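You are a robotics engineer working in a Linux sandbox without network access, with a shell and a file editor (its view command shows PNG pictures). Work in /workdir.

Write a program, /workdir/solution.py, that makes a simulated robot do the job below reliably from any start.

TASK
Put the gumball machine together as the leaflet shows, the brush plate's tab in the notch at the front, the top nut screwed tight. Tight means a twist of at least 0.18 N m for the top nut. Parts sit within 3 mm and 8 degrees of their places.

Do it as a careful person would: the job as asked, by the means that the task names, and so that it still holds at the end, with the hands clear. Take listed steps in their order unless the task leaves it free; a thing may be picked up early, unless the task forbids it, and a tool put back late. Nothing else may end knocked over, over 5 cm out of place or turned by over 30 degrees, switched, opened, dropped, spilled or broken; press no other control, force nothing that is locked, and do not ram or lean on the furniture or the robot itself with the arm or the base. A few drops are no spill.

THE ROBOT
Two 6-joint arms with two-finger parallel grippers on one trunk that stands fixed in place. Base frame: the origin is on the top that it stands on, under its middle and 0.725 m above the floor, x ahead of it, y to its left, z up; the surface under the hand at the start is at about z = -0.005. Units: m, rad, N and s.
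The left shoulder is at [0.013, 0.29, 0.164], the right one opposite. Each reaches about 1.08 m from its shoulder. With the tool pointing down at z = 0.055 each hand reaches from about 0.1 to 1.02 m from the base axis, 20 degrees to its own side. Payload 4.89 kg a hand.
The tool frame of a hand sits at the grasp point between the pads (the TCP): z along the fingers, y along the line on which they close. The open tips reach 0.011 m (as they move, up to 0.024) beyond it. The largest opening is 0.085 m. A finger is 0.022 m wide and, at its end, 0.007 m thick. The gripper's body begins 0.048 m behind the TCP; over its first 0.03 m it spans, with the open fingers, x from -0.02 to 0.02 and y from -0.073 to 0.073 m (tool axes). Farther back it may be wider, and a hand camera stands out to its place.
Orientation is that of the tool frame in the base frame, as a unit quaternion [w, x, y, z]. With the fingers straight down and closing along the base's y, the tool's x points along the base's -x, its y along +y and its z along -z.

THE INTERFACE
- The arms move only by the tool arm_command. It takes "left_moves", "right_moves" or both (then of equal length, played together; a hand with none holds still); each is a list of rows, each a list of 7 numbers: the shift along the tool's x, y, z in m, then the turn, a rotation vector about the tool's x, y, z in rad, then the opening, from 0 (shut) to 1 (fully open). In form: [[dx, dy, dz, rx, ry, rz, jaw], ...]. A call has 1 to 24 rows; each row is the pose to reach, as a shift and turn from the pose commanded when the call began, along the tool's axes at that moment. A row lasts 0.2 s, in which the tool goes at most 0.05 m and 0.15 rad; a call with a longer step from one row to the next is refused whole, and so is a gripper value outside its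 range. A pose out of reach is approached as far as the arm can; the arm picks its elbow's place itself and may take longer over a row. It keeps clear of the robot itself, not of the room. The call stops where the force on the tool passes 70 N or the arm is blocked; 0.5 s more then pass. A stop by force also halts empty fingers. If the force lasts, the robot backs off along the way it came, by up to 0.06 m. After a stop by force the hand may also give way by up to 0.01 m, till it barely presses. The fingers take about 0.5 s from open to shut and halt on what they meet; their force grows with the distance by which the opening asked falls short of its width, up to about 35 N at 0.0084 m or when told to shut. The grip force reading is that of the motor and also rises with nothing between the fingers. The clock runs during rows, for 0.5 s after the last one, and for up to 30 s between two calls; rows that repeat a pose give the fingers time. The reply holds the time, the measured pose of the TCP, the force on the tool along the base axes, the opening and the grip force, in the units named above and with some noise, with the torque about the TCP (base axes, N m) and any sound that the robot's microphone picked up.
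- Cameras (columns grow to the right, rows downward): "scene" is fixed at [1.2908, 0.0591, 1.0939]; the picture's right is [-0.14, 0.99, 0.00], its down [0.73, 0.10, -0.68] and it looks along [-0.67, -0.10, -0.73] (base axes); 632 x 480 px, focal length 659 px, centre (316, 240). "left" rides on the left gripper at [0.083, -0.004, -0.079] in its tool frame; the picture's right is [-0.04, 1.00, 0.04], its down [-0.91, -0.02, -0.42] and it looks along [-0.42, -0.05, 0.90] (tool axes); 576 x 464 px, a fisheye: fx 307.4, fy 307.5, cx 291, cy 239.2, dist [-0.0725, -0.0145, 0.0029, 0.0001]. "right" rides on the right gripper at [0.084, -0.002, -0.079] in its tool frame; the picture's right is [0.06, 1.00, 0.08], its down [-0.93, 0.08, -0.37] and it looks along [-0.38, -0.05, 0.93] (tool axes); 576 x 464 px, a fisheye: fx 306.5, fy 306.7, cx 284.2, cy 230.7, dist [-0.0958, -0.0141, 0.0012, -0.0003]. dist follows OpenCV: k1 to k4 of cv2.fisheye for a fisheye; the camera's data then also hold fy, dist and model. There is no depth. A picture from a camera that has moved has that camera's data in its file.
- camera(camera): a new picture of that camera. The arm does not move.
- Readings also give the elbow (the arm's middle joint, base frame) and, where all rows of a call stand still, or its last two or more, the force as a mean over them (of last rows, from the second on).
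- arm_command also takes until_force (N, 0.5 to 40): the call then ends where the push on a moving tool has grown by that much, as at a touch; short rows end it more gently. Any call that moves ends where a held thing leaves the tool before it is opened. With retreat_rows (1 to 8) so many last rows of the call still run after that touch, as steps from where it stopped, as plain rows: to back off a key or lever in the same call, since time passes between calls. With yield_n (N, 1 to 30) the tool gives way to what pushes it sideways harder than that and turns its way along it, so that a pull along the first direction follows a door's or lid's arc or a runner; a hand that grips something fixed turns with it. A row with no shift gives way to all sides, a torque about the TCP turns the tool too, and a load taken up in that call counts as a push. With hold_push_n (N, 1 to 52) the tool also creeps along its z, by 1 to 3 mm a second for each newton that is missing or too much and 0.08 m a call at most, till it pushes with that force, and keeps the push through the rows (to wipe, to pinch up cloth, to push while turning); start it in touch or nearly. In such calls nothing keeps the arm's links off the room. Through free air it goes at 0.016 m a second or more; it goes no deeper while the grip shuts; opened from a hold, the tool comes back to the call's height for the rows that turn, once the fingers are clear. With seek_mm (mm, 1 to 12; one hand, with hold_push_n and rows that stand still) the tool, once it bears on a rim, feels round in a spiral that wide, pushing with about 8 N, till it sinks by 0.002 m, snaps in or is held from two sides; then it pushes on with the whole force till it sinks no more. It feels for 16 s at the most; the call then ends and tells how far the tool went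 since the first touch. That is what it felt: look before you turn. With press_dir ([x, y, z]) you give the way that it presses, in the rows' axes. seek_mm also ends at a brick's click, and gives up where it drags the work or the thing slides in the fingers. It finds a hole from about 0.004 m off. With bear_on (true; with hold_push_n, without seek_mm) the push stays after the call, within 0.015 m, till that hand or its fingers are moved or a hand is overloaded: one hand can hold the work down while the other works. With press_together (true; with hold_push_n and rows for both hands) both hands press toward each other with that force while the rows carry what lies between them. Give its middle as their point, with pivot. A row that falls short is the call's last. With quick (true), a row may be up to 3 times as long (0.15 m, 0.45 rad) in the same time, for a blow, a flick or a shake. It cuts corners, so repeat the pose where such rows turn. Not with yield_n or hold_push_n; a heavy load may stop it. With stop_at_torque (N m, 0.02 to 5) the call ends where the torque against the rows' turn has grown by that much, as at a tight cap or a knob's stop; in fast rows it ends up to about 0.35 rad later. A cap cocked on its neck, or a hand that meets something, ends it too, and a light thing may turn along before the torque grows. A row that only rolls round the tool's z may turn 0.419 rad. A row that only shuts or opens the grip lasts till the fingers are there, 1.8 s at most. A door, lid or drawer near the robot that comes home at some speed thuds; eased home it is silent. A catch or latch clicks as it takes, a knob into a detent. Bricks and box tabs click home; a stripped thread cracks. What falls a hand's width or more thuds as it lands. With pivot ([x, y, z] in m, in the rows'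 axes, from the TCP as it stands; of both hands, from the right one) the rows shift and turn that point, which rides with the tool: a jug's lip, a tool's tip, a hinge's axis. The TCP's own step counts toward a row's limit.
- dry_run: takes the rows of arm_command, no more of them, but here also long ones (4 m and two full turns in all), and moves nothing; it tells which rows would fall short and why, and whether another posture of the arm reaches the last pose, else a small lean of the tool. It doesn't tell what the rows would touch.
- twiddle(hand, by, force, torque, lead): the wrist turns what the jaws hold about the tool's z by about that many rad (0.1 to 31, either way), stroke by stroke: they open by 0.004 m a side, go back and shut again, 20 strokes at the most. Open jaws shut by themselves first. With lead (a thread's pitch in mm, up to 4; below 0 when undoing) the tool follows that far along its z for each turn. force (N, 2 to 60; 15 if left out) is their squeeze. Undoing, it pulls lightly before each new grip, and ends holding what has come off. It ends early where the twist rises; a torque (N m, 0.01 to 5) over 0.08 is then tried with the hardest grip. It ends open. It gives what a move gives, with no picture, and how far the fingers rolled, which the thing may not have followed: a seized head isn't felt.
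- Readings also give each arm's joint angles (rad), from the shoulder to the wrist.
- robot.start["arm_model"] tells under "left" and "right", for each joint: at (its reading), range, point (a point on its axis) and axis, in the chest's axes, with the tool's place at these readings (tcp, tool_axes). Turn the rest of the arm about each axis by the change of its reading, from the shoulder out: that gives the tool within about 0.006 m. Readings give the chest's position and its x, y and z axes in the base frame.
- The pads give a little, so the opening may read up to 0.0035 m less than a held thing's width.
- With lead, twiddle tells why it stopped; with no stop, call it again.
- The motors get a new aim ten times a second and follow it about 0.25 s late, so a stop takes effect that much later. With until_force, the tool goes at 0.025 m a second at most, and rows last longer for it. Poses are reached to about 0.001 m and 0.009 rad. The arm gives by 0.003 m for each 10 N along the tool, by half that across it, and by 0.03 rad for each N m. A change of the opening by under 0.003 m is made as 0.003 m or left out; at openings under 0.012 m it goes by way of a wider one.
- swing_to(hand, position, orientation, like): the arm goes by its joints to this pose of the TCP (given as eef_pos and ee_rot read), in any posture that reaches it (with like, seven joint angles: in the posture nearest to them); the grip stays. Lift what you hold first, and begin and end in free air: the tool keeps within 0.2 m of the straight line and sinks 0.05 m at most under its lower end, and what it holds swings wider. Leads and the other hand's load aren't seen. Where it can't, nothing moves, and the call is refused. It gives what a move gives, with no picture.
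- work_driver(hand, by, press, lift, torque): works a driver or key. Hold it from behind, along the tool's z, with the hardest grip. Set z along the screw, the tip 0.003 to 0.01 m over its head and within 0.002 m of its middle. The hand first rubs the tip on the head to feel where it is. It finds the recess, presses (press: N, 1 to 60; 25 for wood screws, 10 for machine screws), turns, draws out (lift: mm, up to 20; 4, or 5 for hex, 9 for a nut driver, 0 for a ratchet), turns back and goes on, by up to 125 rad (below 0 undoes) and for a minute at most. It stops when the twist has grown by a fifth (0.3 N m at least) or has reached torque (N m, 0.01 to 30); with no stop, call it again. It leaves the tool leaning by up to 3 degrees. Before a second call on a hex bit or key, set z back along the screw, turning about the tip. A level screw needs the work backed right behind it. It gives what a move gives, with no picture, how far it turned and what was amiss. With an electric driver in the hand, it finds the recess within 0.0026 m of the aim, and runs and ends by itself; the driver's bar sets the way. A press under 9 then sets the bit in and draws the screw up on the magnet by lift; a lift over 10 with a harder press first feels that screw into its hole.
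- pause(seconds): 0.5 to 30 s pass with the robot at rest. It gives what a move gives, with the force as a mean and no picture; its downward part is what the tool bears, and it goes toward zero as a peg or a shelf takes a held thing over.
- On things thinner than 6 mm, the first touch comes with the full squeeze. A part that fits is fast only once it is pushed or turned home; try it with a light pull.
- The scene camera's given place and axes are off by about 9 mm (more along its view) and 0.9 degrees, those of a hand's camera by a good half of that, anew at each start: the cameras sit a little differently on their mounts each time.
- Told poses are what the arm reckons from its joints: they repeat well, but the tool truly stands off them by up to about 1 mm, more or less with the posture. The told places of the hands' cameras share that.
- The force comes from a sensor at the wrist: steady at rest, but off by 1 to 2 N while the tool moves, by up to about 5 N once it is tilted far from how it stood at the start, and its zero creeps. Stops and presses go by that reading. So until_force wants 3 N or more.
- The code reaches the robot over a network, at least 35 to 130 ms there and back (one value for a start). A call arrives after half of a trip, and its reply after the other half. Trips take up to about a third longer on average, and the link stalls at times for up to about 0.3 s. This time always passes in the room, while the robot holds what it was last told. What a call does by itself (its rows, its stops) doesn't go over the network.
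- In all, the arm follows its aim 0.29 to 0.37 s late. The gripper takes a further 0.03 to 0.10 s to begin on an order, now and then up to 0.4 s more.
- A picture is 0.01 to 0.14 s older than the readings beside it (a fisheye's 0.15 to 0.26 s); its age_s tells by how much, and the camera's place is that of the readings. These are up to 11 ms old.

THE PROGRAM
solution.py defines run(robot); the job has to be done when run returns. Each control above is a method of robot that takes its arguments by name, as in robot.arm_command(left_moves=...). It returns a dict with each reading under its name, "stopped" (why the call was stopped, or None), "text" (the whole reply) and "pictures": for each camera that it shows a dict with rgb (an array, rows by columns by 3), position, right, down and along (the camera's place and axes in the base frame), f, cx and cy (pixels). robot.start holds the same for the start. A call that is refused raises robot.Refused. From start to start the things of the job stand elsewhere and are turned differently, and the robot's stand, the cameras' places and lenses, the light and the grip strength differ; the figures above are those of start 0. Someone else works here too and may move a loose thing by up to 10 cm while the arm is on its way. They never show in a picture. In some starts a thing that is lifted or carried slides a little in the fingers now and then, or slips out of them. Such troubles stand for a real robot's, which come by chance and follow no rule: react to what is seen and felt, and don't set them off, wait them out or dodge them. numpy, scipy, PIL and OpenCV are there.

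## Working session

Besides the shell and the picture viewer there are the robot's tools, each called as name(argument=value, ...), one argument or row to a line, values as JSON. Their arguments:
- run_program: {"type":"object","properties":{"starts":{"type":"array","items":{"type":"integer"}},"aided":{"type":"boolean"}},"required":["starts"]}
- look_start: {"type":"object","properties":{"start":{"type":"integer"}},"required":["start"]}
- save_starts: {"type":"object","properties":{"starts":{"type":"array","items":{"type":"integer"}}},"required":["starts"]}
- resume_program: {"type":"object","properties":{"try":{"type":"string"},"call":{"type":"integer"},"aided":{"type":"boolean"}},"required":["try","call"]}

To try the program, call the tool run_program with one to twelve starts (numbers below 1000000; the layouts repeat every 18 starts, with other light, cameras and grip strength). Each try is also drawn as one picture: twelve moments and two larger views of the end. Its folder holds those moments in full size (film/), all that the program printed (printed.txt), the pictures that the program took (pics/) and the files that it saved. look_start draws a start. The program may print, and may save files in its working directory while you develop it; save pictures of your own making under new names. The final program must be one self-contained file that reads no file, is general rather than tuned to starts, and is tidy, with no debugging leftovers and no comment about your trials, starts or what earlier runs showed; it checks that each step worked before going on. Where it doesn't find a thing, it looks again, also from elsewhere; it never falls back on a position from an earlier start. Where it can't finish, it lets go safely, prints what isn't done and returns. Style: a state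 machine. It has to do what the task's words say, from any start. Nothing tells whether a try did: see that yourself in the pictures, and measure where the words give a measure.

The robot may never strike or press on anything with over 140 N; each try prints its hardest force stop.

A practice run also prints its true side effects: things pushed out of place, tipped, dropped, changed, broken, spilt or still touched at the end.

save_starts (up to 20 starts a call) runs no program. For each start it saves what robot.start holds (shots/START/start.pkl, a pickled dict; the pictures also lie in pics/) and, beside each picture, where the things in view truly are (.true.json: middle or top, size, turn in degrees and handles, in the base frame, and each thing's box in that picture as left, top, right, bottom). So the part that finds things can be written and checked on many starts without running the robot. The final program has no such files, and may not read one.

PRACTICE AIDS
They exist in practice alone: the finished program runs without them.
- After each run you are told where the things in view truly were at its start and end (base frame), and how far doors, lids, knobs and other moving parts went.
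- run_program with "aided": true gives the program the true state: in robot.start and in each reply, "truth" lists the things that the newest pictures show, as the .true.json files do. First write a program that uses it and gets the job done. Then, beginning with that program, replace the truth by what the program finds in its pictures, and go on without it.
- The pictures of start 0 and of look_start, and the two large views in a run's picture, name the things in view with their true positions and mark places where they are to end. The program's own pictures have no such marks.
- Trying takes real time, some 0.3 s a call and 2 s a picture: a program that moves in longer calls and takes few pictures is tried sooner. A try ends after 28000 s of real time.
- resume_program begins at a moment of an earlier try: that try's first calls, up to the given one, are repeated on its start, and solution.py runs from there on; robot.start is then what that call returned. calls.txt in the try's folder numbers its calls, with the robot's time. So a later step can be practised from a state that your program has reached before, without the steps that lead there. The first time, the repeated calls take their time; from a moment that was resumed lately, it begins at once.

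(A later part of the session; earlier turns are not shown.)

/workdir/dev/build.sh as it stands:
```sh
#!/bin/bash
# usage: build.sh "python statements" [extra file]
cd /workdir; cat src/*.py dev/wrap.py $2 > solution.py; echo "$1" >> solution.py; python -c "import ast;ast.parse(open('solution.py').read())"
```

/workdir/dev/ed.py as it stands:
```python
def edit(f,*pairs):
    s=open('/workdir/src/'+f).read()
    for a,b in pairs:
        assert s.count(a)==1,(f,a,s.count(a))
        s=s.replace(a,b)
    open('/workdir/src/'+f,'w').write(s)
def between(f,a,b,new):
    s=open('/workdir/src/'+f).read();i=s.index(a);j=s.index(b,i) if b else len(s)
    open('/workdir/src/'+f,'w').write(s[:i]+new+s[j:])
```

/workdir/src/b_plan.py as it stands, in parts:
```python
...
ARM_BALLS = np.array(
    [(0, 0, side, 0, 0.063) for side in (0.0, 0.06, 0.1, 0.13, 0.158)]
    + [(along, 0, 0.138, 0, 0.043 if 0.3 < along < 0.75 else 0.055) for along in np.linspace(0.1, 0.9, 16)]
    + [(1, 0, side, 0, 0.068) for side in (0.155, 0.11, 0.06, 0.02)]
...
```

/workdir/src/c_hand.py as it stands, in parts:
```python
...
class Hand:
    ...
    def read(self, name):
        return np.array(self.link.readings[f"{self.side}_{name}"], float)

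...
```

```bash
cd /workdir && cat src/h_grips.py src/i_job.py
```

```text
# ---------------------------------------------------------------------------------------------
# How each part is held, and where it goes (mm at scale 1)
# ---------------------------------------------------------------------------------------------

@dataclass
class Step:
    part: Part
    holds: tuple        # each a lean of the hand (degrees) and how far the pads' lower corner passes the axis
    width: float        # of what the pads close on
    aside: float        # of the grip from the part's axis: rings are taken by their wall
    low: float          # height of the pads' lower corner on the part
    entry: float = 0    # height on the machine at which the part's foot meets its guide
    stop: float = 0     # height down to which the hand can bring it
    seat: float = 0     # height at which it ends
    push: float = 4     # N, with which it is slid down its guide
    slack: float = 0    # so far above its stop it is safe in its guide, and may be let go
    depth: float = 0    # how far the pads may pass its axis (of a ring, its wall) when it lies on its side
    spare: float = 16   # by so much the fingers open wider than width
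    slant: float = 0    # degrees by which its upper face is turned over before it is let go


FROM_ABOVE = (0, -11)
TABLE_HOLDS = ((15, -8), FROM_ABOVE, (27, -5), (36, -2), (48, 0))
RIGHTING_LEANS = (45, -45, 52, -38, 58, -32)
BACK_OFF = 0.06         # m, by which the fingers draw out from under a part that leans on them
ROD_TOP, OVER_ROD, COLLAR_RADIUS, COLLAR_TOP, OVER_COLLAR = 227, 252, 45.1, 93.5, 107
STEPS = [
    Step(WHEEL, ((56, 6), (50, 0)), 14, 0, 12.3, ROD_TOP, 70.3, 70.3, push=7, slack=12),
    Step(PLATE, ((56, 5), (50, 0)), 24, 0, 5.5, ROD_TOP, 82, 82, slack=5),
    Step(SLEEVE, ((31, -3), (45, 6)), 14.3, 0, 54, ROD_TOP, 98, 98, push=7, slack=14, depth=6.5),
    Step(GASKET, ((56, 2), (42, 0), (34, -2)), 8.2, 50.3, 2, COLLAR_TOP, 91, 70.5),
    Step(GLOBE, ((42, -1), FROM_ABOVE), 4, 48.3, 102.5, COLLAR_TOP, 77.7, 77.7, slack=11, depth=15.5),
    Step(LID, ((50, 4), (35, -1), FROM_ABOVE), 23.8, 0, 20, ROD_TOP, 186, 186, push=7, slack=5),
    Step(NUT, (FROM_ABOVE,), 24, 0, 4, ROD_TOP, 222, 216.7, depth=10.5)]

# Parts that lie upside down or hang askew are pinched by a wall; low counts from their upper face, and
# with aside below zero the wall is that at their back.
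PINCHES = {
    UPTURNED_WHEEL: Step(WHEEL, ((-47, 0),), 5.6, 38.5, -5, spare=7, slant=113),
    UPTURNED_PLATE: Step(PLATE, ((-47, 0),), 6.3, -10.3, -7, spare=8, slant=113),
    UPTURNED_LID: Step(LID, ((-47, 0),), 3.4, 43.2, -6, spare=10, slant=115),
    HANGING_GASKET: Step(GASKET, (FROM_ABOVE, (25, -5), (-25, -5), (45, 0), (-45, 0)), 8.2, 50.3, -6)}


@dataclass
class Grip:
    """A way to carry a step's part.

    side tells on which side of a ring's axis the hand is; tip is how far the part leans where it is picked up.
    """
    hand: Hand
    step: Step
    hold: tuple
    side: int
    pick_yaw: float = 0.0
    place_yaw: float = 0.0
    tip: float = 0.0
    room: float = 0.0

    @property
    def lean(self):
        return self.hold[0] * DEG

    @property
    def way_out(self):
        return unit(0.7 * UP - tool_axes(self.pick_yaw, self.tip)[:, 2]) if self.step.aside else UP

    def stance(self, foot, yaw, scale, tip=0.0):
        """The stances that hold the part with its foot there; foot, yaw and tip broadcast."""
        sense, step = -1 if self.lean < 0 else 1, self.step
        corner = (-sense * PAD_HALF_WIDTH, -self.side * step.aside * scale * MM, pad_tip(step.width * scale * MM))
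        place = foot + tool_axes(yaw, tip) @ (sense * self.hold[1] * MM, 0, -step.low * scale * MM)
        return self.hand.arm.stance(place - tool_axes(yaw, self.lean + tip) @ corner, yaw, self.lean + tip)

    def clearance(self, bench, close_to, stances, trim=0.0):
        """The least room along the first axis of the stances; the gripper's balls are ample, and may be trimmed."""
        space = bench.space(self.hand, close_to, other=False)
        space.in_tool = self.hand.shape(self.step.width * MM + 0.014)
        space.in_tool[4:, 3] -= trim
        return space.clearance(stances).min(0)


def room_at(bench, grip, foot, yaws):
    """For each yaw, the least clearance of a grip at a place of the part's foot and over it; and those stances."""
    close_to, above = [grip.step.part], foot + HOVER * UP
    if bench.on_machine(foot):
        close_to, above = close_to + [BASE], bench.things[BASE].point(OVER_ROD + 15)
    stances = grip.stance(np.array([foot, above])[:, None], yaws, bench.scale)
    return grip.clearance(bench, close_to, stances), stances


def awkwardness(part, yaws):
    """What speaks against a grip from these sides of a part.

    A part on its side is best taken across its axis. Between its hub's twelve flats the brush plate rolls in
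    the fingers, and in line with the hand its straight edges are hidden.
    """
    if part.tip % 180:
        skew = np.abs(np.sin(yaws))
        return np.where(skew * part.height < 41, 2 * skew, np.inf)
    return (part is PLATE) * (np.abs(np.sin(6 * yaws)) + 0.9 * (np.abs(np.cos(yaws) + 0.1) > 0.85))


def best_grip(bench, step, source, spot=None, failed=()):
    """The best grip with which one hand takes the part from a pose to its seat, or to a spot on the table."""
    target = shifted(bench.things[BASE].pose, step.stop * bench.scale * MM * UP) if spot is None else spot
    holds = step.holds if spot is None or bench.on_machine(source[:3, 3]) else TABLE_HOLDS
    yaws, turns = yaw_of(source) + all_round(48), all_round(48)
    if step.part.period:
        turns = yaw_of(target) - yaw_of(source) + np.arange(0, 360, step.part.period) * DEG
    best, best_worth = None, -np.inf
    for hand, hold, side in itertools.product(bench.hands, holds, (1, -1) if step.aside else (0,)):
        grip = Grip(hand, step, hold, side)
        pick_room, picks = room_at(bench, grip, source[:3, 3], yaws)
        place_room, places = room_at(bench, grip, target[:3, 3], yaws + turns[0])
        ends = (np.arange(48)[:, None] + np.rint((turns - turns[0]) / (yaws[1] - yaws[0])).astype(int)) % 48
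        room = np.minimum(pick_room[:, None], place_room[ends])
        pick_turn, place_turn = picks[0, :, TURN, None], places[0, ends, TURN]
        worth = (np.minimum(room, 0.035) + 4 * np.minimum(room, 0.01) + 0.1 * np.minimum(place_room[ends], 0.06)
                 - (0.012 if spot is None else 0.001) * holds.index(hold)
                 - 0.001 * (3 * np.abs(pick_turn - place_turn) + 0.5 * pick_turn ** 2 + place_turn ** 2)
                 - 0.025 * awkwardness(step.part, all_round(48)[:, None])
                 - 0.03 * np.maximum(1 - hand.arm.joints(places[1])[0][ends, 2], 0) - 1.0 * (room < 0.001)
                 - 0.015 * sum(np.exp(-4 * wrap(yaws[:, None] - old.pick_yaw) ** 2)
                               + np.exp(-4 * wrap(yaws[:, None] + turns - old.place_yaw) ** 2)
                               for old in failed if old.hand is hand))
        pick, turn = np.unravel_index(np.argmax(worth), worth.shape)
        if room[pick, turn] >= 0.001 and worth[pick, turn] > best_worth:
            best = replace(grip, pick_yaw=yaws[pick], place_yaw=yaws[pick] + turns[turn], room=room[pick, turn])
            best_worth = worth[pick, turn]
    return best


def plan_carry(bench, step, failed):
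    """A grip unlike those that failed, and the spot where the part is first set down for a better grip (or None)."""
    source = bench.things[step.part].pose
    direct = None if bench.on_machine(source[:3, 3]) else best_grip(bench, step, source, failed=failed)
    plans = [(direct.room + 0.003 - 0.003 * len(failed), direct, None)] if direct else []
    if not direct or plans[0][0] < 0.01:
        in_place = best_grip(bench, step, source, source)
        turns = {0: [0], 120: [0, 40, -40], 360: [0, 70, -70, 140, -140]}[step.part.period] if in_place else []
        for place, turn in itertools.product(itertools.islice(bench.free_spots(step.part), 24), turns):
            spot = upright(place, yaw_of(source) + turn * DEG)
            second = best_grip(bench, step, spot)
            better = second and second.room > (0.01 if direct else 0.001)
            first = better and best_grip(bench, step, source, spot, failed)
            if first:
                plans.append((min(first.room, second.room - 0.006), first, spot))
                if plans[-1][0] > min(0.01, in_place.room - 0.002):
                    break
    if not plans:
        raise Trouble(f"no hand can take the {step.part.name} to the machine")
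    return max(plans, key=lambda plan: plan[0])[1:]


def righting_grip(bench, step, thing, spots, failed=()):
    """The best grip on a part that has fallen over, with the spot on which it can stand that part up; or None.

    Either neck of the globe may come up. A nut that stands on its head is turned onto any side first.
    """
    half, plans = step.part.middle_height * bench.scale * MM, []
    tops = {LYING_GLOBE: np.outer((1, -1), thing.pose[:3, 2]),
            UPTURNED_NUT: heading(all_round(12))}.get(thing.part, [thing.pose[:3, 2]])
    for hand, lean, side in itertools.product(bench.hands, RIGHTING_LEANS, (1, -1) if step.aside else (0,)):
        grip = Grip(hand, step, (lean, step.depth - 2 * PAD_HALF_WIDTH / MM * np.cos(lean * DEG)), side)
        places = grip.stance(spots[:, None], all_round(24), bench.scale)
        place_room = grip.clearance(bench, [step.part], [places, raised(places, HOVER)])
        for top in tops:
            yaw, tip = azimuth(-np.sign(lean) * top), -np.sign(lean) * np.arccos(top[2])
            grip = replace(grip, pick_yaw=yaw, tip=tip)
            ways = np.array([0 * UP, LOW * UP, HOVER * grip.way_out])
            picks = grip.stance(thing.middle - half * top + ways, yaw, bench.scale, tip)
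            room = np.minimum(grip.clearance(bench, [step.part], picks), place_room)
            worth = (np.minimum(room, 0.025) + 4 * np.minimum(room, 0.005) + 0.2 * np.minimum(place_room, 0.04)
                     - 0.0005 * np.arange(len(spots))[:, None] - 0.001 * RIGHTING_LEANS.index(lean)
                     - 0.001 * (abs(picks[0, TURN]) + 4 * np.abs(places[..., TURN] - picks[0, TURN])) - 1.0 * (room < 0)
                     - sum(0.015 + 0.004 * ((old.hold, old.side) == (grip.hold, side))
                           for old in failed if old.hand is hand and old.tip))
            spot, turn = np.unravel_index(np.argmax(worth), worth.shape)
            if room[spot, turn] > 0 and -48 < lean + tip / DEG < 60:
                plans.append((worth[spot, turn], replace(grip, place_yaw=all_round(24)[turn], room=room[spot, turn]),
                              upright(spots[spot])))
    return max(plans, key=lambda plan: plan[0])[1:] if plans else None


def plan_righting(bench, step, failed):
    """A grip that stands a fallen part up, or first takes it as it lies to where there is room; and the spot."""
    thing = bench.things[step.part]
    source = upright((*thing.middle[:2], bench.table), azimuth(thing.pose[:3, 2]))
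    spots = np.array([*itertools.islice(bench.free_spots(step.part), 24), source[:3, 3]])
    plans = [righting_grip(bench, step, thing, spots, failed)]
    lift = replace(step, part=thing.part, low=1.5)
    if not step.aside and not (plans[0] and plans[0][0].room > 0.005) and best_grip(bench, lift, source, source):
        for place, turn in itertools.product(spots, (0, 60, -60, 120, -120, 180)):
            yaw = yaw_of(source) + turn * DEG
            second = righting_grip(bench, step, resting(thing.part, place, yaw, bench.scale), place[None])
            first = second and second[0].room > 0.008 and best_grip(bench, lift, source, upright(place, yaw), failed)
            if first:
                plans.append((first, upright(place, yaw)))
                break
    if not any(plans):
        raise Trouble(f"no hand can stand the {step.part.name} up")
    return max(filter(None, plans), key=lambda plan: plan[0].room)


def plan_pinch(bench, thing, failed):
    """A grip on the wall of a part that lies upside down or askew; the stances in which it takes and leaves it."""
    step, plans, mm = PINCHES[thing.part], [], bench.scale * MM
    normal = thing.pose[:3, 2] * np.sign(thing.pose[2, 2])
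    face, slant = thing.middle + step.part.middle_height * mm * normal, step.slant * DEG
    spots = np.array([*itertools.islice(bench.free_spots(step.part), 24)]).reshape(-1, 1, 3)
    spots += max(step.part.radius * np.sin(slant), 8) * mm * UP
    for hand, hold, side in itertools.product(bench.hands, step.holds, (1, -1)):
        grip = Grip(hand, step, hold, side)
        places, exits = (grip.stance(spots + back * heading(all_round(24)), all_round(24), bench.scale, slant)
                         for back in (0, BACK_OFF * np.sin(slant)))
        place_room = grip.clearance(bench, [step.part], [places, raised(places, HOVER), exits, raised(exits, 0.15)])
        for out in heading(all_round(360 // (step.part.period or 15))) @ thing.pose[:3, :3].T:
            yaw = azimuth(side * out) - np.pi / 2
            grip = replace(grip, pick_yaw=yaw, tip=np.arctan2(normal @ heading(yaw), normal[2]))
            foot = face + step.aside * mm * (out - heading(azimuth(out)))
            picks = grip.stance(foot + np.outer((0, 0.02, HOVER), grip.way_out), yaw, bench.scale, grip.tip)
            room = np.minimum(grip.clearance(bench, [step.part], picks, trim=0.008), place_room)
            worth = (np.minimum(room, 0.02) + 0.2 * np.minimum(place_room, 0.04) - 1.0 * (room < 0)
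                     - 0.0005 * np.arange(len(spots))[:, None] - 0.08 * out[2] ** 2
                     - 0.003 * np.abs(places[..., TURN] - picks[0, TURN])
                     - 0.01 * sum(np.exp(-4 * wrap(yaw - old.pick_yaw) ** 2) for old in failed if old.hand is hand))
            if np.any(room > 0) and -52 < picks[0, LEAN] / DEG < 60:
                plans.append((worth.max(), grip, picks, places.reshape(-1, 5)[np.argmax(worth)]))
    if not plans:
        raise Trouble(f"no hand can pinch the {step.part.name}")
    return max(plans, key=lambda plan: plan[0])[1:]


def plan_press(bench):
    """A hand, and the stances that take its shut fingers half way round the collar, just above it."""
    base, lean, way = bench.things[BASE], -14 * DEG, np.linspace(-1, 1, 24)
    sides, plans = all_round(24)[:, None] + way * np.pi / 2, []
    for hand, skew in itertools.product(bench.hands, np.array([0, 20, 40]) * DEG):
        yaws, gaps = sides - skew * way, 0.0025 + 0.007 * np.abs(np.sin(skew * way))[:, None]
        tips = base.point(OVER_COLLAR) - (COLLAR_RADIUS * bench.scale * MM + gaps) * heading(sides)
        arcs = hand.arm.stance(tips - tool_axes(yaws, lean) @ (-PAD_HALF_WIDTH, 0, PAD_TIP), yaws, lean)
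        space = bench.space(hand, [BASE], other=False)
        space.in_tool = hand.shape(0)
        room = space.clearance([raised(arcs, rise) for rise in (-0.033, 0.16)]).min((0, 2))
< truncated lines 248-507 >
...ddle)) @ frame(foot), self.bench.scale)
        hand.move(shifted(hand.pose(), (self.bench.table + LOW - foot[2]) * UP), 0.05)
        poses = [turned(hand.pose(), share * turn, hand.carried().middle) for share in np.linspace(0, 1, 24)]
        if turn.any() and self.bench.space(hand).clearance([*map(hand.arm.stance_of, poses)]).min() > 0.003:
            hand.play(poses)
        return State.SET_DOWN

    def let_go(self):
        self.hand.load = None
        self.hand.move(shifted(self.hand.pose(), 0.0005 * UP))
        self.hand.grip(self.metres(self.grip.step.width) + 0.75 * self.grip.step.spare * MM)

    def pinch(self):
        self.grip, picks, self.topple_at = plan_pinch(self.bench, self.bench.things[self.part], self.failed)
        self.bench.make_way(self.hand, [picks[-1], picks[0], self.topple_at])
        self.hand.grip(0.02)
        self.bench.travel(self.hand, picks[-1], [self.part])
        self.take(picks[0], 0.001)
        self.rise()
        return State.TOPPLE

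    def topple(self):
        hand = self.hand
        self.bench.travel(hand, raised(self.topple_at, 0.05))
        hand.feel(-0.08 * UP, TOUCH)
        self.lost_at = np.append(hand.carried().middle[:2], self.bench.table)
        self.let_go()
        if self.grip.step.slant:
            hand.feel(-BACK_OFF * unit(hand.pose()[:3, 2] + 0.2 * UP), 8)
        self.rise()
        hand.grip(MAX_OPENING)
        return State.SEEK

    def set_down(self):
        self.bench.carry(self.hand, self.holding_at(LOW / self.metres(1)), 0)
        with contextlib.suppress(Trouble):
            self.check_hold()
        self.hand.move(self.holding_at(30), rest=1)
        if not self.hand.feel(-self.metres(55) * UP, TOUCH):
            raise Trouble(f"the {self.part.name} met no table")
        thing = self.hand.carried()
        self.lost_at = np.append(thing.position[:2], self.bench.table)
        self.bench.things[self.part] = replace(thing, pose=upright(self.lost_at, yaw_of(thing.pose)))
        self.let_go()
        self.rise()
        return State.SEEK if self.setbacks else State.CHOOSE

    def carry(self):
        self.bench.carry(self.hand, self.holding_at(OVER_ROD), self.metres(BASE.radius + self.part.radius + 30))
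        return State.AIM

    # Onto the machine

    def seated(self, step):
        """A step's part as it is to sit on the machine."""
        looks = replace(GASKET, column=(COLLAR_RADIUS, COLLAR_TOP - step.seat)) if step.part is GASKET else step.part
        return Thing(looks, shifted(self.base.pose, self.metres(step.seat) * UP), self.bench.scale)

    def past_load(self, view):
        return view.without(self.hand.carried().solids()) if self.hand.load else view

    def look_past(self, view, guide):
        """Two views of the guide past the held part, with the hand turned as it is for this view."""
        bench, hand, above = self.bench, self.hand, self.hand.pose()
        shifts = np.concatenate([reach * heading(all_round(18)) for reach in (0.03, 0.06, 0.09, 0.12)])
        stances = np.array([hand.arm.stance_of(shifted(above, shift)) for shift in shifts])
        room = bench.space(hand).clearance(np.linspace(hand.stance(), stances, 6))
        view = self.past_load(view)
        sight = [replace(guide, pose=shifted(guide.pose, -shift)).outline(view)[3] for shift in shifts]
        sight = np.where(room.min(0) > min(0.01, room[0, 0] - 0.001), sight, 0)
        worth = np.outer(sight, sight) * np.clip(length(shifts - shifts[:, None]), 0.01, 0.15)
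        views = []
        for chosen in np.unravel_index(np.argmax(worth), worth.shape) if worth.any() else ():
            hand.follow([hand.stance(), stances[chosen]])
            views.append(self.past_load(self.look()))
        return views

    def guide(self):
        """What shows best where the machine stands."""
        return self.seated(STEPS[PARTS.index(LID)]) if LID in self.bench.built else self.base

    def follow_machine(self, views, reach=0.006):
        """Take the machine's place from these views; whether they allow that it is there."""
        guide = self.guide()
        seen = guide.fitted(views, on_the_level(guide.part, 0.001), reach)
        if seen.agreement < 0.4:
            return not seen.seen
        self.base.pose = seen.pose @ inverse(guide.pose) @ self.base.pose
        self.base.pose[2, 3] = self.bench.table
        return True

    def sight(self):
        """The hand is turned as it will be with the part, so that its camera errs alike on part and machine."""
        if not self.hand.load:
            self.go_over_rod()
        if not self.follow_machine(self.look_past(self.look(), self.guide())):
            raise Trouble("the machine is not where it was")
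        return State.AIM if self.hand.load else State.APPROACH

    def aim(self):
        guide = self.guide()
        guide = guide.fitted([self.past_load(self.check_hold())], on_the_level(guide.part), 0)
        if guide.seen and guide.agreement < 0.4:
            raise Trouble("the machine is not where it was")
        self.rise()
        self.hand.move(self.holding_at(OVER_ROD), rest=1)
        self.check_hold()
        return State.LOWER

    def taps(self):
        """Poses just above the place where the part has met something, from which it may go past that."""
        pose, axis = shifted(self.hand.pose(), 0.002 * UP), self.hand.carried().position
        pitch = 0.0005 if self.part is WHEEL else 0.0008
        return ([turned(pose, turn * DEG * UP, axis) for turn in ((0, 2, -2, 4, -4) if self.part is PLATE else [0])]
                + [shifted(pose, pitch * ring * out) for ring in (1, 2, 3) for out in heading(all_round(5 * ring))])

    def lower(self):
        hand, step = self.hand, self.step
        while self.height() > step.entry + 9:
            if hand.move(self.holding_at(max(self.height() - 100, step.entry + 6)), 0.025, until_force=6):
                raise Trouble(f"the {self.part.name} met something above its guide")
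        self.check_hold()
        line = self.holding_at(step.entry + 4)
        hand.move(line, rest=1)
        deepest, last_touch, taps = np.inf, np.inf, []
        for _ in range(90):
            stroke = self.metres(np.clip(self.height() - step.stop + 6, 6, 45))
            touched = hand.feel((line - hand.pose())[:3, 3] * (1, 1, 0) - stroke * UP, step.push)
            height = self.height()
            if height < step.seat - 4.5:
                raise Trouble(f"the {self.part.name} met nothing at its seat")
            if not touched:
                continue
            went_on = height < deepest - 2
            if height < step.stop + (5 if self.part is NUT and went_on and taps else 2.3):
                self.felt_seat = height < last_touch - 2.5
                return State.SCREW if self.part is NUT else State.RELEASE
            if went_on:
                deepest, taps = height, self.taps()
            if len(taps) <= 25 and height < step.stop + step.slack:
                return State.RELEASE
            if not taps:
                break
            line, last_touch = taps.pop(0), height
            hand.move(line, rest=1)
        raise Trouble(f"the {self.part.name} does not go down to its seat")

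    def release(self):
        self.let_go()
        self.rise()
        return State.PRESS if self.part is GASKET else State.INSPECT

    def press(self):
        """Walk the gasket down the collar with the shut fingers, on two opposite sides by turns, till it is flat."""
        hand, stances = plan_press(self.bench)
        self.grip.hand, poses, tops = hand, [hand.arm.pose(stance) for stance in stances], [OVER_COLLAR, 98]
        hand.grip(0)
        self.bench.make_way(hand, [raised(stances[0], 0.16), *stances[::5]])
        self.bench.travel(hand, raised(stances[0], 0.16))
        hand.move(poses[0], rest=1)
        for force in np.minimum(np.arange(14, 50, 3), 32).tolist():
            hand.feel(self.metres(tops[-1] - force / 1.7 - OVER_COLLAR) * UP, force)
            tops.append(OVER_COLLAR + (hand.pose()[2, 3] - poses[0][2, 3]) / self.metres(1))
            hand.move(poses[0])
            self.felt_seat = max(tops[-6:]) + np.ptp(tops[-6:]) / 2 < self.step.seat + 13
            if self.felt_seat:
                break
            hand.play(poses + poses[-1:])
            poses.reverse()
        self.rise()
        return State.INSPECT

    def screw(self):
        hand, axis, stroke = self.hand, self.hand.carried().position, 2.5
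        for angle in (max(stroke - 2.9 - hand.stance()[TURN], 0.3), -stroke):
            hand.play([turned(hand.pose(), share * angle * UP, axis) for share in np.linspace(0.05, 1, 20)],
                      hold_push_n=4)
        before = self.height()
        hand.feel(0.006 * UP, 7)
        if self.height() > before + 1.5:
            raise Trouble("the top nut did not catch its thread")
        self.let_go()
        return State.TIGHTEN

    def tighten(self):
        hand, rolled, tight = self.hand, 0.0, 0
        if length((hand.pose()[:3, 3] - self.base.position)[:2]) > 0.005 or abs(hand.stance()[LEAN]) > 0.1:
            self.go_over_rod()
        for torque in TORQUES:
            foot = max(self.step.stop - THREAD_PITCH * rolled / (2 * np.pi), self.step.seat)
            yaw = azimuth(hand.pose()[:3, 1]) - np.pi / 2
            hand.move(frame(self.base.point(foot + 7) + PAD_TIP * UP, tool_axes(yaw, 0)))
            reply = self.bench.link.call("twiddle", hand=hand.side, by=15, torque=torque, lead=THREAD_PITCH)
            hand.opening = float(hand.read("width"))
            rolled += reply["fingers rolled"]
            tight = tight + 1 if twist_reached(reply["stopped"] or "", torque) >= min(torque, 0.22) else 0
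            if tight == 2:
                hand.move(shifted(hand.pose(), 0.04 * UP))
                return State.INSPECT
        raise Trouble("the top nut does not come tight")

    def find_on_machine(self, views):
        """The part as it lies on its seat, or has stuck above that."""
        seated, step = self.seated(self.step), self.step
        heights = np.arange(0, {GASKET: 25, GLOBE: 18}.get(self.part, 12), 3.5)
        yaws = {WHEEL: range(0, 120, 6), PLATE: range(-20, 21, 5)}.get(self.part, [0])
        guesses = [replace(seated, pose=seated.pose @ upright(self.metres(height) * UP, yaw * DEG))
                   for height in heights for yaw in yaws]
        turns = 0.05 * np.diag([self.part not in (GLOBE, NUT)] * 2 + [bool(self.part.period)])
        freedom = may_move(0.005 * np.eye(3), turns)
        fits = [thing.fitted(views, freedom, 0.01 if step.aside else 0.003).fitted(views, freedom, 0)
                for thing in (seated, likeliest(guesses, views, 0.002))]
        return max(fits, key=lambda thing: thing.agreement)

    def sits(self, thing):
        """Whether a part was seen to be in its place, with no side of it standing proud."""
        seated, likenesses = self.seated(self.step), 360 / (self.part.period or 1)
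        offset, error = thing.middle - seated.middle, inverse(seated.pose) @ thing.pose
        proud = offset[2] + self.metres(self.part.radius) * tilt_of(error)
        return (thing.agreement > 0.35 and length(offset[:2]) < 0.006 and proud < (0.009 if self.felt_seat else 0.0055)
                and abs(wrap(likenesses * yaw_of(error))) < likenesses * 7 * DEG)

    def inspect(self):
        self.hand.grip(MAX_OPENING)
        views = [self.look()]
        views += self.look_past(views[0], self.seated(self.step))
        self.follow_machine([view.without(self.seated(self.step).solids()) for view in views])
        if not self.sits(self.find_on_machine(views)):
            raise Trouble(f"the {self.part.name} does not show in its place")
        return State.NEXT

    def next(self):
        self.bench.things.pop(self.part, None)
        self.bench.built.append(self.part)
        self.attempts, self.setbacks, self.failed = 0, 0, []
        return State.CHOOSE if len(self.bench.built) < len(STEPS) else State.FINISH

    # When a step has failed

    def put_down(self):
        """Lower the load onto whatever is under it."""
        with contextlib.suppress(Trouble):
            self.hand.feel((self.bench.table - 0.005 - self.hand.carried().position[2]) * UP, TOUCH)

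    def retry(self):
        if not self.hand.load or self.hand.shut() or self.rise(until_force=10):
            return State.RECOVER
        return State.SIGHT

    def recover(self):
        hand = self.hand
        if hand.load and hand.load.part in PINCHES:
            self.put_down()
        if hand.load and not hand.shut() and not self.rise(until_force=10):
            self.spot, yaw = self.way_back
            self.grip = replace(self.grip, place_yaw=yaw)
            return State.SET_DOWN
        last_seen = hand.carried() if hand.load else self.bench.things.get(self.part, self.base)
        self.lost_at = np.append(last_seen.middle[:2], self.bench.table)
        if hand.opening < MAX_OPENING:
            self.let_go()
            with contextlib.suppress(Trouble):
                hand.move(shifted(hand.pose(), 0.03 * self.grip.way_out))
                self.rise()
            hand.grip(MAX_OPENING)
        return State.SEEK

    def seek(self):
        if self.setbacks > MOST_SETBACKS:
            return State.FINISH
        bench, part = self.bench, self.part
        views = bench.look_twice(self.base.point(self.step.seat + part.middle_height), 0.29)
        if not self.follow_machine(views, 0.012) and self.find_on_machine(views).agreement < 0.45:
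            views = bench.measure_base()
        if not bench.find(part, views) and length(self.lost_at - self.base.position) < 0.2:
            thing = self.find_on_machine(views)
            if thing.agreement > 0.45:
                offset = apply(inverse(self.base.sized), thing.position) / MM
                if part in (GASKET, NUT) and length(offset[:2]) < 4 and offset[2] < self.step.stop + 1.5:
                    bench.things.pop(part, None)
                    return State.PRESS if part is GASKET else State.TIGHTEN
                bench.things[part] = thing
                return State.NEXT if self.sits(thing) else State.CHOOSE
            if part is GASKET and (thing := hanging_gasket(views, self.base.position, bench.scale)).agreement > 0.3:
                bench.things[part] = thing
                return State.CHOOSE
        bench.track_down(part, views, self.lost_at)
        return State.CHOOSE

    def finish(self):
        for hand in self.bench.hands:
            with contextlib.suppress(Trouble):
                if hand.load:
                    self.put_down()
                    self.let_go()
                    self.rise()
                self.bench.draw_in(hand)
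        missing = [part.name for part in PARTS if part not in self.bench.built]
        print("not fitted: " + ", ".join(missing) if missing else "the gumball machine is put together")
        return State.DONE


def run(robot):
    Job(robot).run()
```

```bash
cd /workdir && cp -r src bak/src_076 && (python dev/t_all.py 0 > /tmp/a0.txt 2>&1 & python dev/t_all.py 1 > /tmp/a1.txt 2>&1; wait); cat /tmp/a0.txt /tmp/a1.txt | sort > /tmp/before.txt
python - <<'E'
exec(open('/workdir/dev/ed.py').read())
edit('b_plan.py',("    [(0, 0, side, 0, 0.063) for side in (0.0, 0.06, 0.1, 0.13, 0.158)]\n","    [(0, 0, side, 0, 0.083 if 0.08 < side < 0.15 else 0.063) for side in (0.0, 0.05, 0.1, 0.138, 0.158)]\n"))
edit('i_job.py',("min(0.01, room[0, 0] - 0.001)","min(0.015, room[0, 0] - 0.001)"))
E
(python dev/t_all.py 0 > /tmp/a0.txt 2>&1 & python dev/t_all.py 1 > /tmp/a1.txt 2>&1; wait); cat /tmp/a0.txt /tmp/a1.txt | sort > /tmp/after.txt; cat /tmp/before.txt; diff /tmp/before.txt /tmp/after.txt
```

```text
126  l56:48 r50:40 l31:26 r56:35 r42:40 r50:35 l36:12* |  33 40 17 27 30 52 15 22 34
128  r56:58 r56:44 r31:59 r56:55 r42:68 r50:73 l36:23* |  67 29 28 X X 4 54 30 30
131  r56:40 l50:21 r31:66 r56:55 r42:72 r50:67 r0:12 |  29 -7 -3 -0 19 -2 23 37 34
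137  r27:7* l27:16* r31:35 r34:17 r42:36 r35:21 r48:14* |  X X X 14 X X 17 9 X
t37  l50:16 r50:11 r31:55 r56:55 r42:77 r50:81 r0:28 |  17 16 25 X 9 X 69 48 46
t39  r56:60 r50:22 r31:25 r56:55 r42:93 r50:80 l0:67 |  38 24 36 X -4 20 25 44 21
t42  r50:9 r50:9 r31:37 r42:40 r42:42 r35:35 r0:39 |  13 12 1 16 4 2 30 24 25
t58  r15:35* l56:12 l31:30 r42:16 r42:64 r50:27 l15:52* |  8 -2 10 X X X 13 26 21
t79  r56:27 r56:10 r31:38 r56:37 r42:94 r50:62 r15:41* |  13 2 5 -7 -3 16 23 15 19
t80  l56:28 l56:12 l31:36 l56:30 l42:48 l35:34 l0:13 |  X 1 -5 X X 12 31 25 7
t81  r56:34 r56:51 r31:42 r56:47 r42:82 r50:74 l0:18 |  8 48 14 66 49 44 18 36 27
t82  r27:10* l15:32* r31:50 r42:19 r42:49 r0:36 r0:27 |  X 5 X X 5 X 27 22 20
t84  l56:35 l56:20 l31:34 l56:55 l42:92 l50:38 l48:21* |  X X -8 X 27 X 23 23 10
t85  r50:31 l50:34 r31:58 r56:44 r42:49 r50:59 l0:15 |  11 -4 18 X 5 35 44 21 33
t86  r56:29 r50:17 r31:53 r56:55 r42:91 r50:67 l0:39 |  13 26 2 X X -8 50 25 40
t87  l56:17 r0:29* l31:37 l56:37 l42:87 l50:24 r15:59* |  -7 9 17 X X X 23 22 35
t88  r56:36 r56:37 r31:66 r56:35 r42:94 r50:38 r0:29 |  27 22 20 22 X 0 32 12 6
t89  r50:46 r15:33* r31:37 r56:24 r42:45 r35:27 r0:34 |  46 23 12 4 7 X 25 12 25
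9c9
< t79  r56:27 r56:10 r31:38 r56:37 r42:94 r50:62 r15:41* |  13 2 5 -7 -3 16 23 15 19
---
> t79  r56:27 r56:10 r31:38 r56:38 r42:94 r50:62 r15:41* |  13 2 5 -7 -3 16 23 23 19
13c13
< t84  l56:35 l56:20 l31:34 l56:55 l42:92 l50:38 l48:21* |  X X -8 X 27 X 23 23 10
---
> t84  l56:35 l56:20 l31:34 l56:42 l42:83 l50:38 l48:21* |  X X X X 12 X 23 23 10
15c15
< t86  r56:29 r50:17 r31:53 r56:55 r42:91 r50:67 l0:39 |  13 26 2 X X -8 50 25 40
---
> t86  r56:29 r50:17 r31:50 r56:55 r42:91 r50:67 l0:39 |  13 26 2 X X -8 50 25 40
17,18c17,18
< t88  r56:36 r56:37 r31:66 r56:35 r42:94 r50:38 r0:29 |  27 22 20 22 X 0 32 12 6
< t89  r50:46 r15:33* r31:37 r56:24 r42:45 r35:27 r0:34 |  46 23 12 4 7 X 25 12 25
---
> t88  r56:36 r56:37 r31:66 r56:35 r42:94 r50:38 r0:29 |  27 -0 20 22 X 0 24 12 12
> t89  r50:46 r15:33* r31:37 r56:24 r42:45 r35:27 r0:34 |  46 23 12 4 7 X 25 14 25
```

```bash
cd /workdir && dev/build.sh ""
```

```text
(no output)
```

run_program(
  starts=[620,638,656,674],
  aided=true,
)

```text
start 620: the program ran to its end; ended at 983 s after 451 calls; force stops 0; side effects: none; picture: runs/078_start620/film.png
truly, at the start (base frame, m): candy wheel middle [0.16, 0.651, 0.004], turned -121.0 degrees; brush plate middle [0.198, 0.315, -0.001], turned -176.0 degrees; rod sleeve middle [0.257, 0.852, 0.031], turned -130.0 degrees; gasket middle [0.159, 0.846, -0.006], turned -106.0 degrees; globe middle [0.158, 0.148, 0.049], turned -172.0 degrees; gumball machine lid middle [0.34, 0.686, 0.006], turned 154.0 degrees; top nut middle [0.342, 0.241, 0.002], turned 68.0 degrees; thumb nut middle [0.404, -0.049, 0.004], turned 157.0 degrees; thumb nut middle [0.415, -0.099, 0.004], turned -180.0 degrees; scrap tray middle [0.241, -0.058, 0.004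], turned -83.0 degrees; thumb nut middle [0.406, -0.164, 0.004], turned 179.0 degrees; leaflet middle [0.593, -0.246, 0.122], turned -91.0 degrees; leaflet middle [0.568, 0.791, 0.122], turned -104.0 degrees
truly, at the end (base frame, m): candy wheel middle [0.263, 0.474, 0.077], turned -109.0 degrees; brush plate middle [0.249, 0.48, 0.083], turned -112.0 degrees; rod sleeve middle [0.264, 0.474, 0.133], turned 170.0 degrees; gasket middle [0.265, 0.475, 0.067], turned -105.0 degrees; globe middle [0.264, 0.473, 0.129], turned -83.0 degrees; gumball machine lid middle [0.263, 0.473, 0.198], turned 106.0 degrees; top nut middle [0.264, 0.474, 0.226], turned -51.0 degrees; gumball machine base middle [0.258, 0.476, 0.107], turned -112.0 degrees

start 638: the program ran to its end; ended at 1169 s after 525 calls; force stops 0; side effects: none; picture: runs/078_start638/film.png
truly, at the start (base frame, m): candy wheel middle [0.16, 0.651, 0.004], turned -121.0 degrees; brush plate middle [0.198, 0.315, -0.001], turned -176.0 degrees; rod sleeve middle [0.257, 0.852, 0.031], turned -130.0 degrees; gasket middle [0.159, 0.846, -0.006], turned -106.0 degrees; globe middle [0.158, 0.148, 0.049], turned -172.0 degrees; gumball machine lid middle [0.341, 0.686, 0.006], turned 154.0 degrees; top nut middle [0.342, 0.241, 0.002], turned 67.0 degrees; thumb nut middle [0.404, -0.049, 0.004], turned 157.0 degrees; thumb nut middle [0.415, -0.099, 0.004], turned -180.0 degrees; thumb nut middle [0.406, -0.164, 0.004], turned 179.0 degrees; leaflet middle [0.593, -0.246, 0.122], turned -91.0 degrees; scrap tray middle [0.241, -0.058, 0.004], turned -83.0 degrees; clamp plate middle [0.404, -0.273, -0.002], turned -91.0 degrees
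truly, at the end (base frame, m): candy wheel middle [0.266, 0.474, 0.077], turned -112.0 degrees; brush plate middle [0.251, 0.481, 0.083], turned -111.0 degrees; rod sleeve middle [0.264, 0.474, 0.133], turned -146.0 degrees; gasket middle [0.265, 0.475, 0.067], turned -30.0 degrees; globe middle [0.266, 0.475, 0.129], turned -84.0 degrees; gumball machine lid middle [0.265, 0.475, 0.198], turned 139.0 degrees; top nut middle [0.265, 0.474, 0.226], turned -51.0 degrees; gumball machine base middle [0.259, 0.477, 0.107], turned -112.0 degrees

start 656: the program ran to its end; ended at 833 s after 345 calls; force stops 0; side effects: none; picture: runs/078_start656/film.png
truly, at the start (base frame, m): candy wheel middle [0.16, 0.651, 0.004], turned -121.0 degrees; brush plate middle [0.198, 0.315, -0.001], turned -176.0 degrees; rod sleeve middle [0.257, 0.852, 0.031], turned -130.0 degrees; gasket middle [0.159, 0.846, -0.006], turned -106.0 degrees; globe middle [0.158, 0.148, 0.049], turned -172.0 degrees; gumball machine lid middle [0.34, 0.686, 0.006], turned 154.0 degrees; top nut middle [0.342, 0.241, 0.002], turned 68.0 degrees; leaflet middle [0.568, 0.791, 0.122], turned -104.0 degrees; thumb nut middle [0.404, -0.049, 0.004], turned 157.0 degrees; thumb nut middle [0.415, -0.099, 0.004], turned -180.0 degrees; scrap tray middle [0.241, -0.058, 0.004], turned -83.0 degrees; thumb nut middle [0.406, -0.164, 0.004], turned 179.0 degrees; leaflet middle [0.593, -0.246, 0.122], turned -91.0 degrees
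truly, at the end (base frame, m): candy wheel middle [0.266, 0.476, 0.077], turned -110.0 degrees; brush plate middle [0.251, 0.481, 0.083], turned -110.0 degrees; rod sleeve middle [0.265, 0.475, 0.133], turned -145.0 degrees; gasket middle [0.266, 0.476, 0.067], turned -108.0 degrees; globe middle [0.265, 0.475, 0.129], turned -80.0 degrees; gumball machine lid middle [0.265, 0.476, 0.198], turned 144.0 degrees; top nut middle [0.266, 0.475, 0.226], turned -47.0 degrees; gumball machine base middle [0.26, 0.477, 0.107], turned -111.0 degrees

start 674: the program ran to its end; ended at 598 s after 297 calls; force stops 0; side effects: none; picture: runs/078_start674/film.png
truly, at the start (base frame, m): candy wheel middle [0.16, 0.651, 0.004], turned -121.0 degrees; brush plate middle [0.198, 0.315, -0.001], turned -176.0 degrees; rod sleeve middle [0.257, 0.852, 0.031], turned -130.0 degrees; gasket middle [0.159, 0.846, -0.006], turned -106.0 degrees; globe middle [0.158, 0.148, 0.049], turned -172.0 degrees; gumball machine lid middle [0.34, 0.686, 0.006], turned 154.0 degrees; top nut middle [0.342, 0.241, 0.002], turned 68.0 degrees; thumb nut middle [0.404, -0.049, 0.004], turned 157.0 degrees; thumb nut middle [0.415, -0.099, 0.004], turned -180.0 degrees; scrap tray middle [0.241, -0.058, 0.004], turned -83.0 degrees; gumball machine base middle [0.258, 0.476, 0.107], turned -112.0 degrees; thumb nut middle [0.406, -0.164, 0.004], turned 179.0 degrees
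truly, at the end (base frame, m): candy wheel middle [0.269, 0.474, 0.077], turned -114.0 degrees; brush plate middle [0.255, 0.48, 0.083], turned -114.0 degrees; rod sleeve middle [0.268, 0.474, 0.133], turned 154.0 degrees; gasket middle [0.471, 0.361, -0.006], turned -133.0 degrees; globe middle [0.158, 0.148, 0.049], turned -172.0 degrees; gumball machine lid middle [0.34, 0.686, 0.006], turned 154.0 degrees; top nut middle [0.342, 0.241, 0.002], turned 68.0 degrees; gumball machine base middle [0.262, 0.477, 0.107], turned -114.0 degrees; scrap tray middle [0.241, -0.058, 0.004], turned -83.0 degrees; leaflet middle [0.568, 0.791, 0.122], turned -104.0 degrees
```

```bash
cd /workdir && grep -c leant runs/078*/replies.txt; grep -n " 3 CHOOSE" runs/078_start674/log.txt; sed -n "$(grep -n ' 3 CHOOSE' runs/078_start674/log.txt | head -1 | cut -d: -f1),\$p" runs/078_start674/log.txt | cut -c1-220; cat dev/short.sh
```

```text
runs/078_start620/replies.txt:0
runs/078_start638/replies.txt:0
runs/078_start656/replies.txt:0
runs/078_start674/replies.txt:0
88:[call 164 t 325 real 388] 3 CHOOSE
130:[call 258 t 549 real 623] 3 CHOOSE
[call 164 t 325 real 388] 3 CHOOSE
    grip left (56, 2) -1 yaws 0 0 room 30 
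[call 164 t 325 real 388] 3 SIGHT
    fit base pic 54 agree 0.77 seen 1.98 shift [ 0.  -0.2 -0. ] yaw -0.1 true-est [-2. -0.  1.] tall -1 yaw 0
[call 170 t 335 real 398] 3 APPROACH
    fit gasket pic 55 agree 0.99 seen 0.51 shift [1.9 0.6 0. ] yaw 0.0 true-est [-1. -1.  2.] tall +0
    fit gasket pic 56 agree 0.83 seen 0.68 shift [-0.4  0.4  0. ] yaw 0.0 true-est [-0. -1.  2.] tall +0
[call 174 t 341 real 403] 3 GRASP
    fit gasket pic 57 agree 0.62 seen 0.65 shift [-0.   2.6  0. ] yaw 0.0 true-est [ 1. -3.  3.] tall +2
    hold pic 58 agree 0.68 free 0.80 slide [-0.   0.2 -0. ] turn [ 0.  0. -0.] true-est [ 0. -3.  3.] tall +2
[call 182 t 350 real 413] 3 CARRY
    route [[0.16, 0.85, 0.03, -0.0], [0.16, 0.85, 0.15, -0.0], [0.22, 0.64, 0.15, -0.0], [0.22, 0.64, 0.25, -0.0], [0.27, 0.47, 0.25, -0.0]]
[call 184 t 360 real 426] 3 AIM
    hold pic 59 agree 0.61 free 0.77 slide [ 0.3  0.7 -0.6] turn [-0.1  0.1  0. ] true-est [ 0. -3.  4.] tall +3
    fit base pic 59 agree 0.00 seen 0.00 shift [0. 0. 0.] yaw 0.0 true-est [-2. -0.  1.] tall -1 yaw 0
    hold pic 60 agree 0.64 free 0.76 slide [-0.3  0.1 -0.4] turn [ 0.  0. -0.] true-est [-0. -4.  4.] tall +3
[call 187 t 362 real 430] 3 LOWER
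    hold pic 61 agree 0.52 free 0.67 slide [0.2 0.8 0.3] turn [ 0. -0.  0.] true-est [ 0. -5.  3.] tall +3
    feel True h 89.5 df [ 0.3 -1.8  0.8]
[call 192 t 373 real 445] 3 RELEASE
[call 195 t 378 real 453] 3 PRESS
    feel False h 89.5 df [-0.1 -0.1 -0.4]
    feel False h 79.4 df [0.  0.1 0.2]
    feel True h 82.0 df [-0.2 -0.7  2.6]
    feel False h 74.6 df [-3.4 -3.2 19.4]
    feel True h 82.4 df [-0.6  0.1  2.1]
    feel False h 74.3 df [-3.5 -4.8 27.3]
    feel True h 82.5 df [-1.1  0.5  2.1]
    feel True h 74.3 df [1.5 0.8 1.7]
    feel True h 82.2 df [-0.5 -0.5  2.1]
    feel True h 74.4 df [0.9 2.2 2.7]
    feel True h 82.6 df [-0.4  0.   2. ]
    feel True h 74.5 df [0.4 0.4 2.2]
[call 247 t 528 real 600] 3 INSPECT
    fit base pic 64 agree 0.68 seen 2.18 shift [-0.2  1.7  1. ] yaw -0.0 true-est [-1. -2.  0.] tall -1 yaw 0
    sits False gasket pic 64 agree 0.96 seen 3.0 off [ 0.3 -6.3 17.5] tilt 17.9 yaw 1.1 true-est [-2. -7. 18.] tall +41
INSPECT: the gasket does not show in its place
[call 253 t 534 real 607] 3 RECOVER
[call 253 t 534 real 607] 3 SEEK
    fit base pic 66 agree 0.58 seen 2.00 shift [-0.9 -0.3  1.7] yaw 0.3 true-est [ 0. -2. -1.] tall -1 yaw -0
    find gasket pic 66 False
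    sits False gasket pic 66 agree 0.76 seen 2.0 off [ 0.5 -5.2 16.5] tilt 15.0 yaw 0.6 true-est [-1. -7. 18.] tall +41
[call 258 t 549 real 623] 3 CHOOSE
    grip left (42, 0) 1 yaws 301 646 room 35 [0.475  0.3595]
[call 258 t 549 real 625] 3 APPROACH
[call 259 t 557 real 630] 3 GRASP
    fit gasket pic 67 agree 0.67 seen 0.73 shift [-0.4  2.1  0. ] yaw 0.0 true-est [-1.  0.  4.] tall +39
    SLID pic 68 agree 0.66 free 0.79 slide [2.2 0.2 1.9] turn [-3.4 -2.6 -2.8] true-est [-2. -2.  8.] tall +36
[call 267 t 569 real 647] 3 SET_DOWN
    route planner
    hold pic 69 agree 0.66 free 0.79 slide [-0.1 -0.2 -0.1] turn [0. 0. 0.] true-est [-3.  1.  8.] tall +9
    feel True h 12.5 df [0.8 0.6 1. ]
[call 275 t 587 real 667] 3 SEEK
SEEK: no place to look from
[call 279 t 587 real 669] 3 RECOVER
[call 283 t 593 real 672] 3 SEEK
SEEK: no place to look from
[call 287 t 593 real 673] 3 RECOVER
[call 287 t 593 real 673] 3 SEEK
SEEK: no place to look from
[call 291 t 593 real 675] 3 RECOVER
[call 291 t 593 real 675] 3 SEEK
SEEK: no place to look from
[call 295 t 593 real 676] 3 FINISH
not fitted: gasket, globe, lid, top nut
#!/bin/bash
for d in /workdir/runs/$1*; do echo "== ${d##*/} $(grep -c SLID $d/log.txt) slid, $(grep -c 'feel True' $d/log.txt) touches"; grep -n -E '^[A-Z_]+:|^the [^g]|^the g[al]|^not |heard|Traceback|Error' $d/log.txt | cut -c1-110 | head -${2:-25}; done
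```

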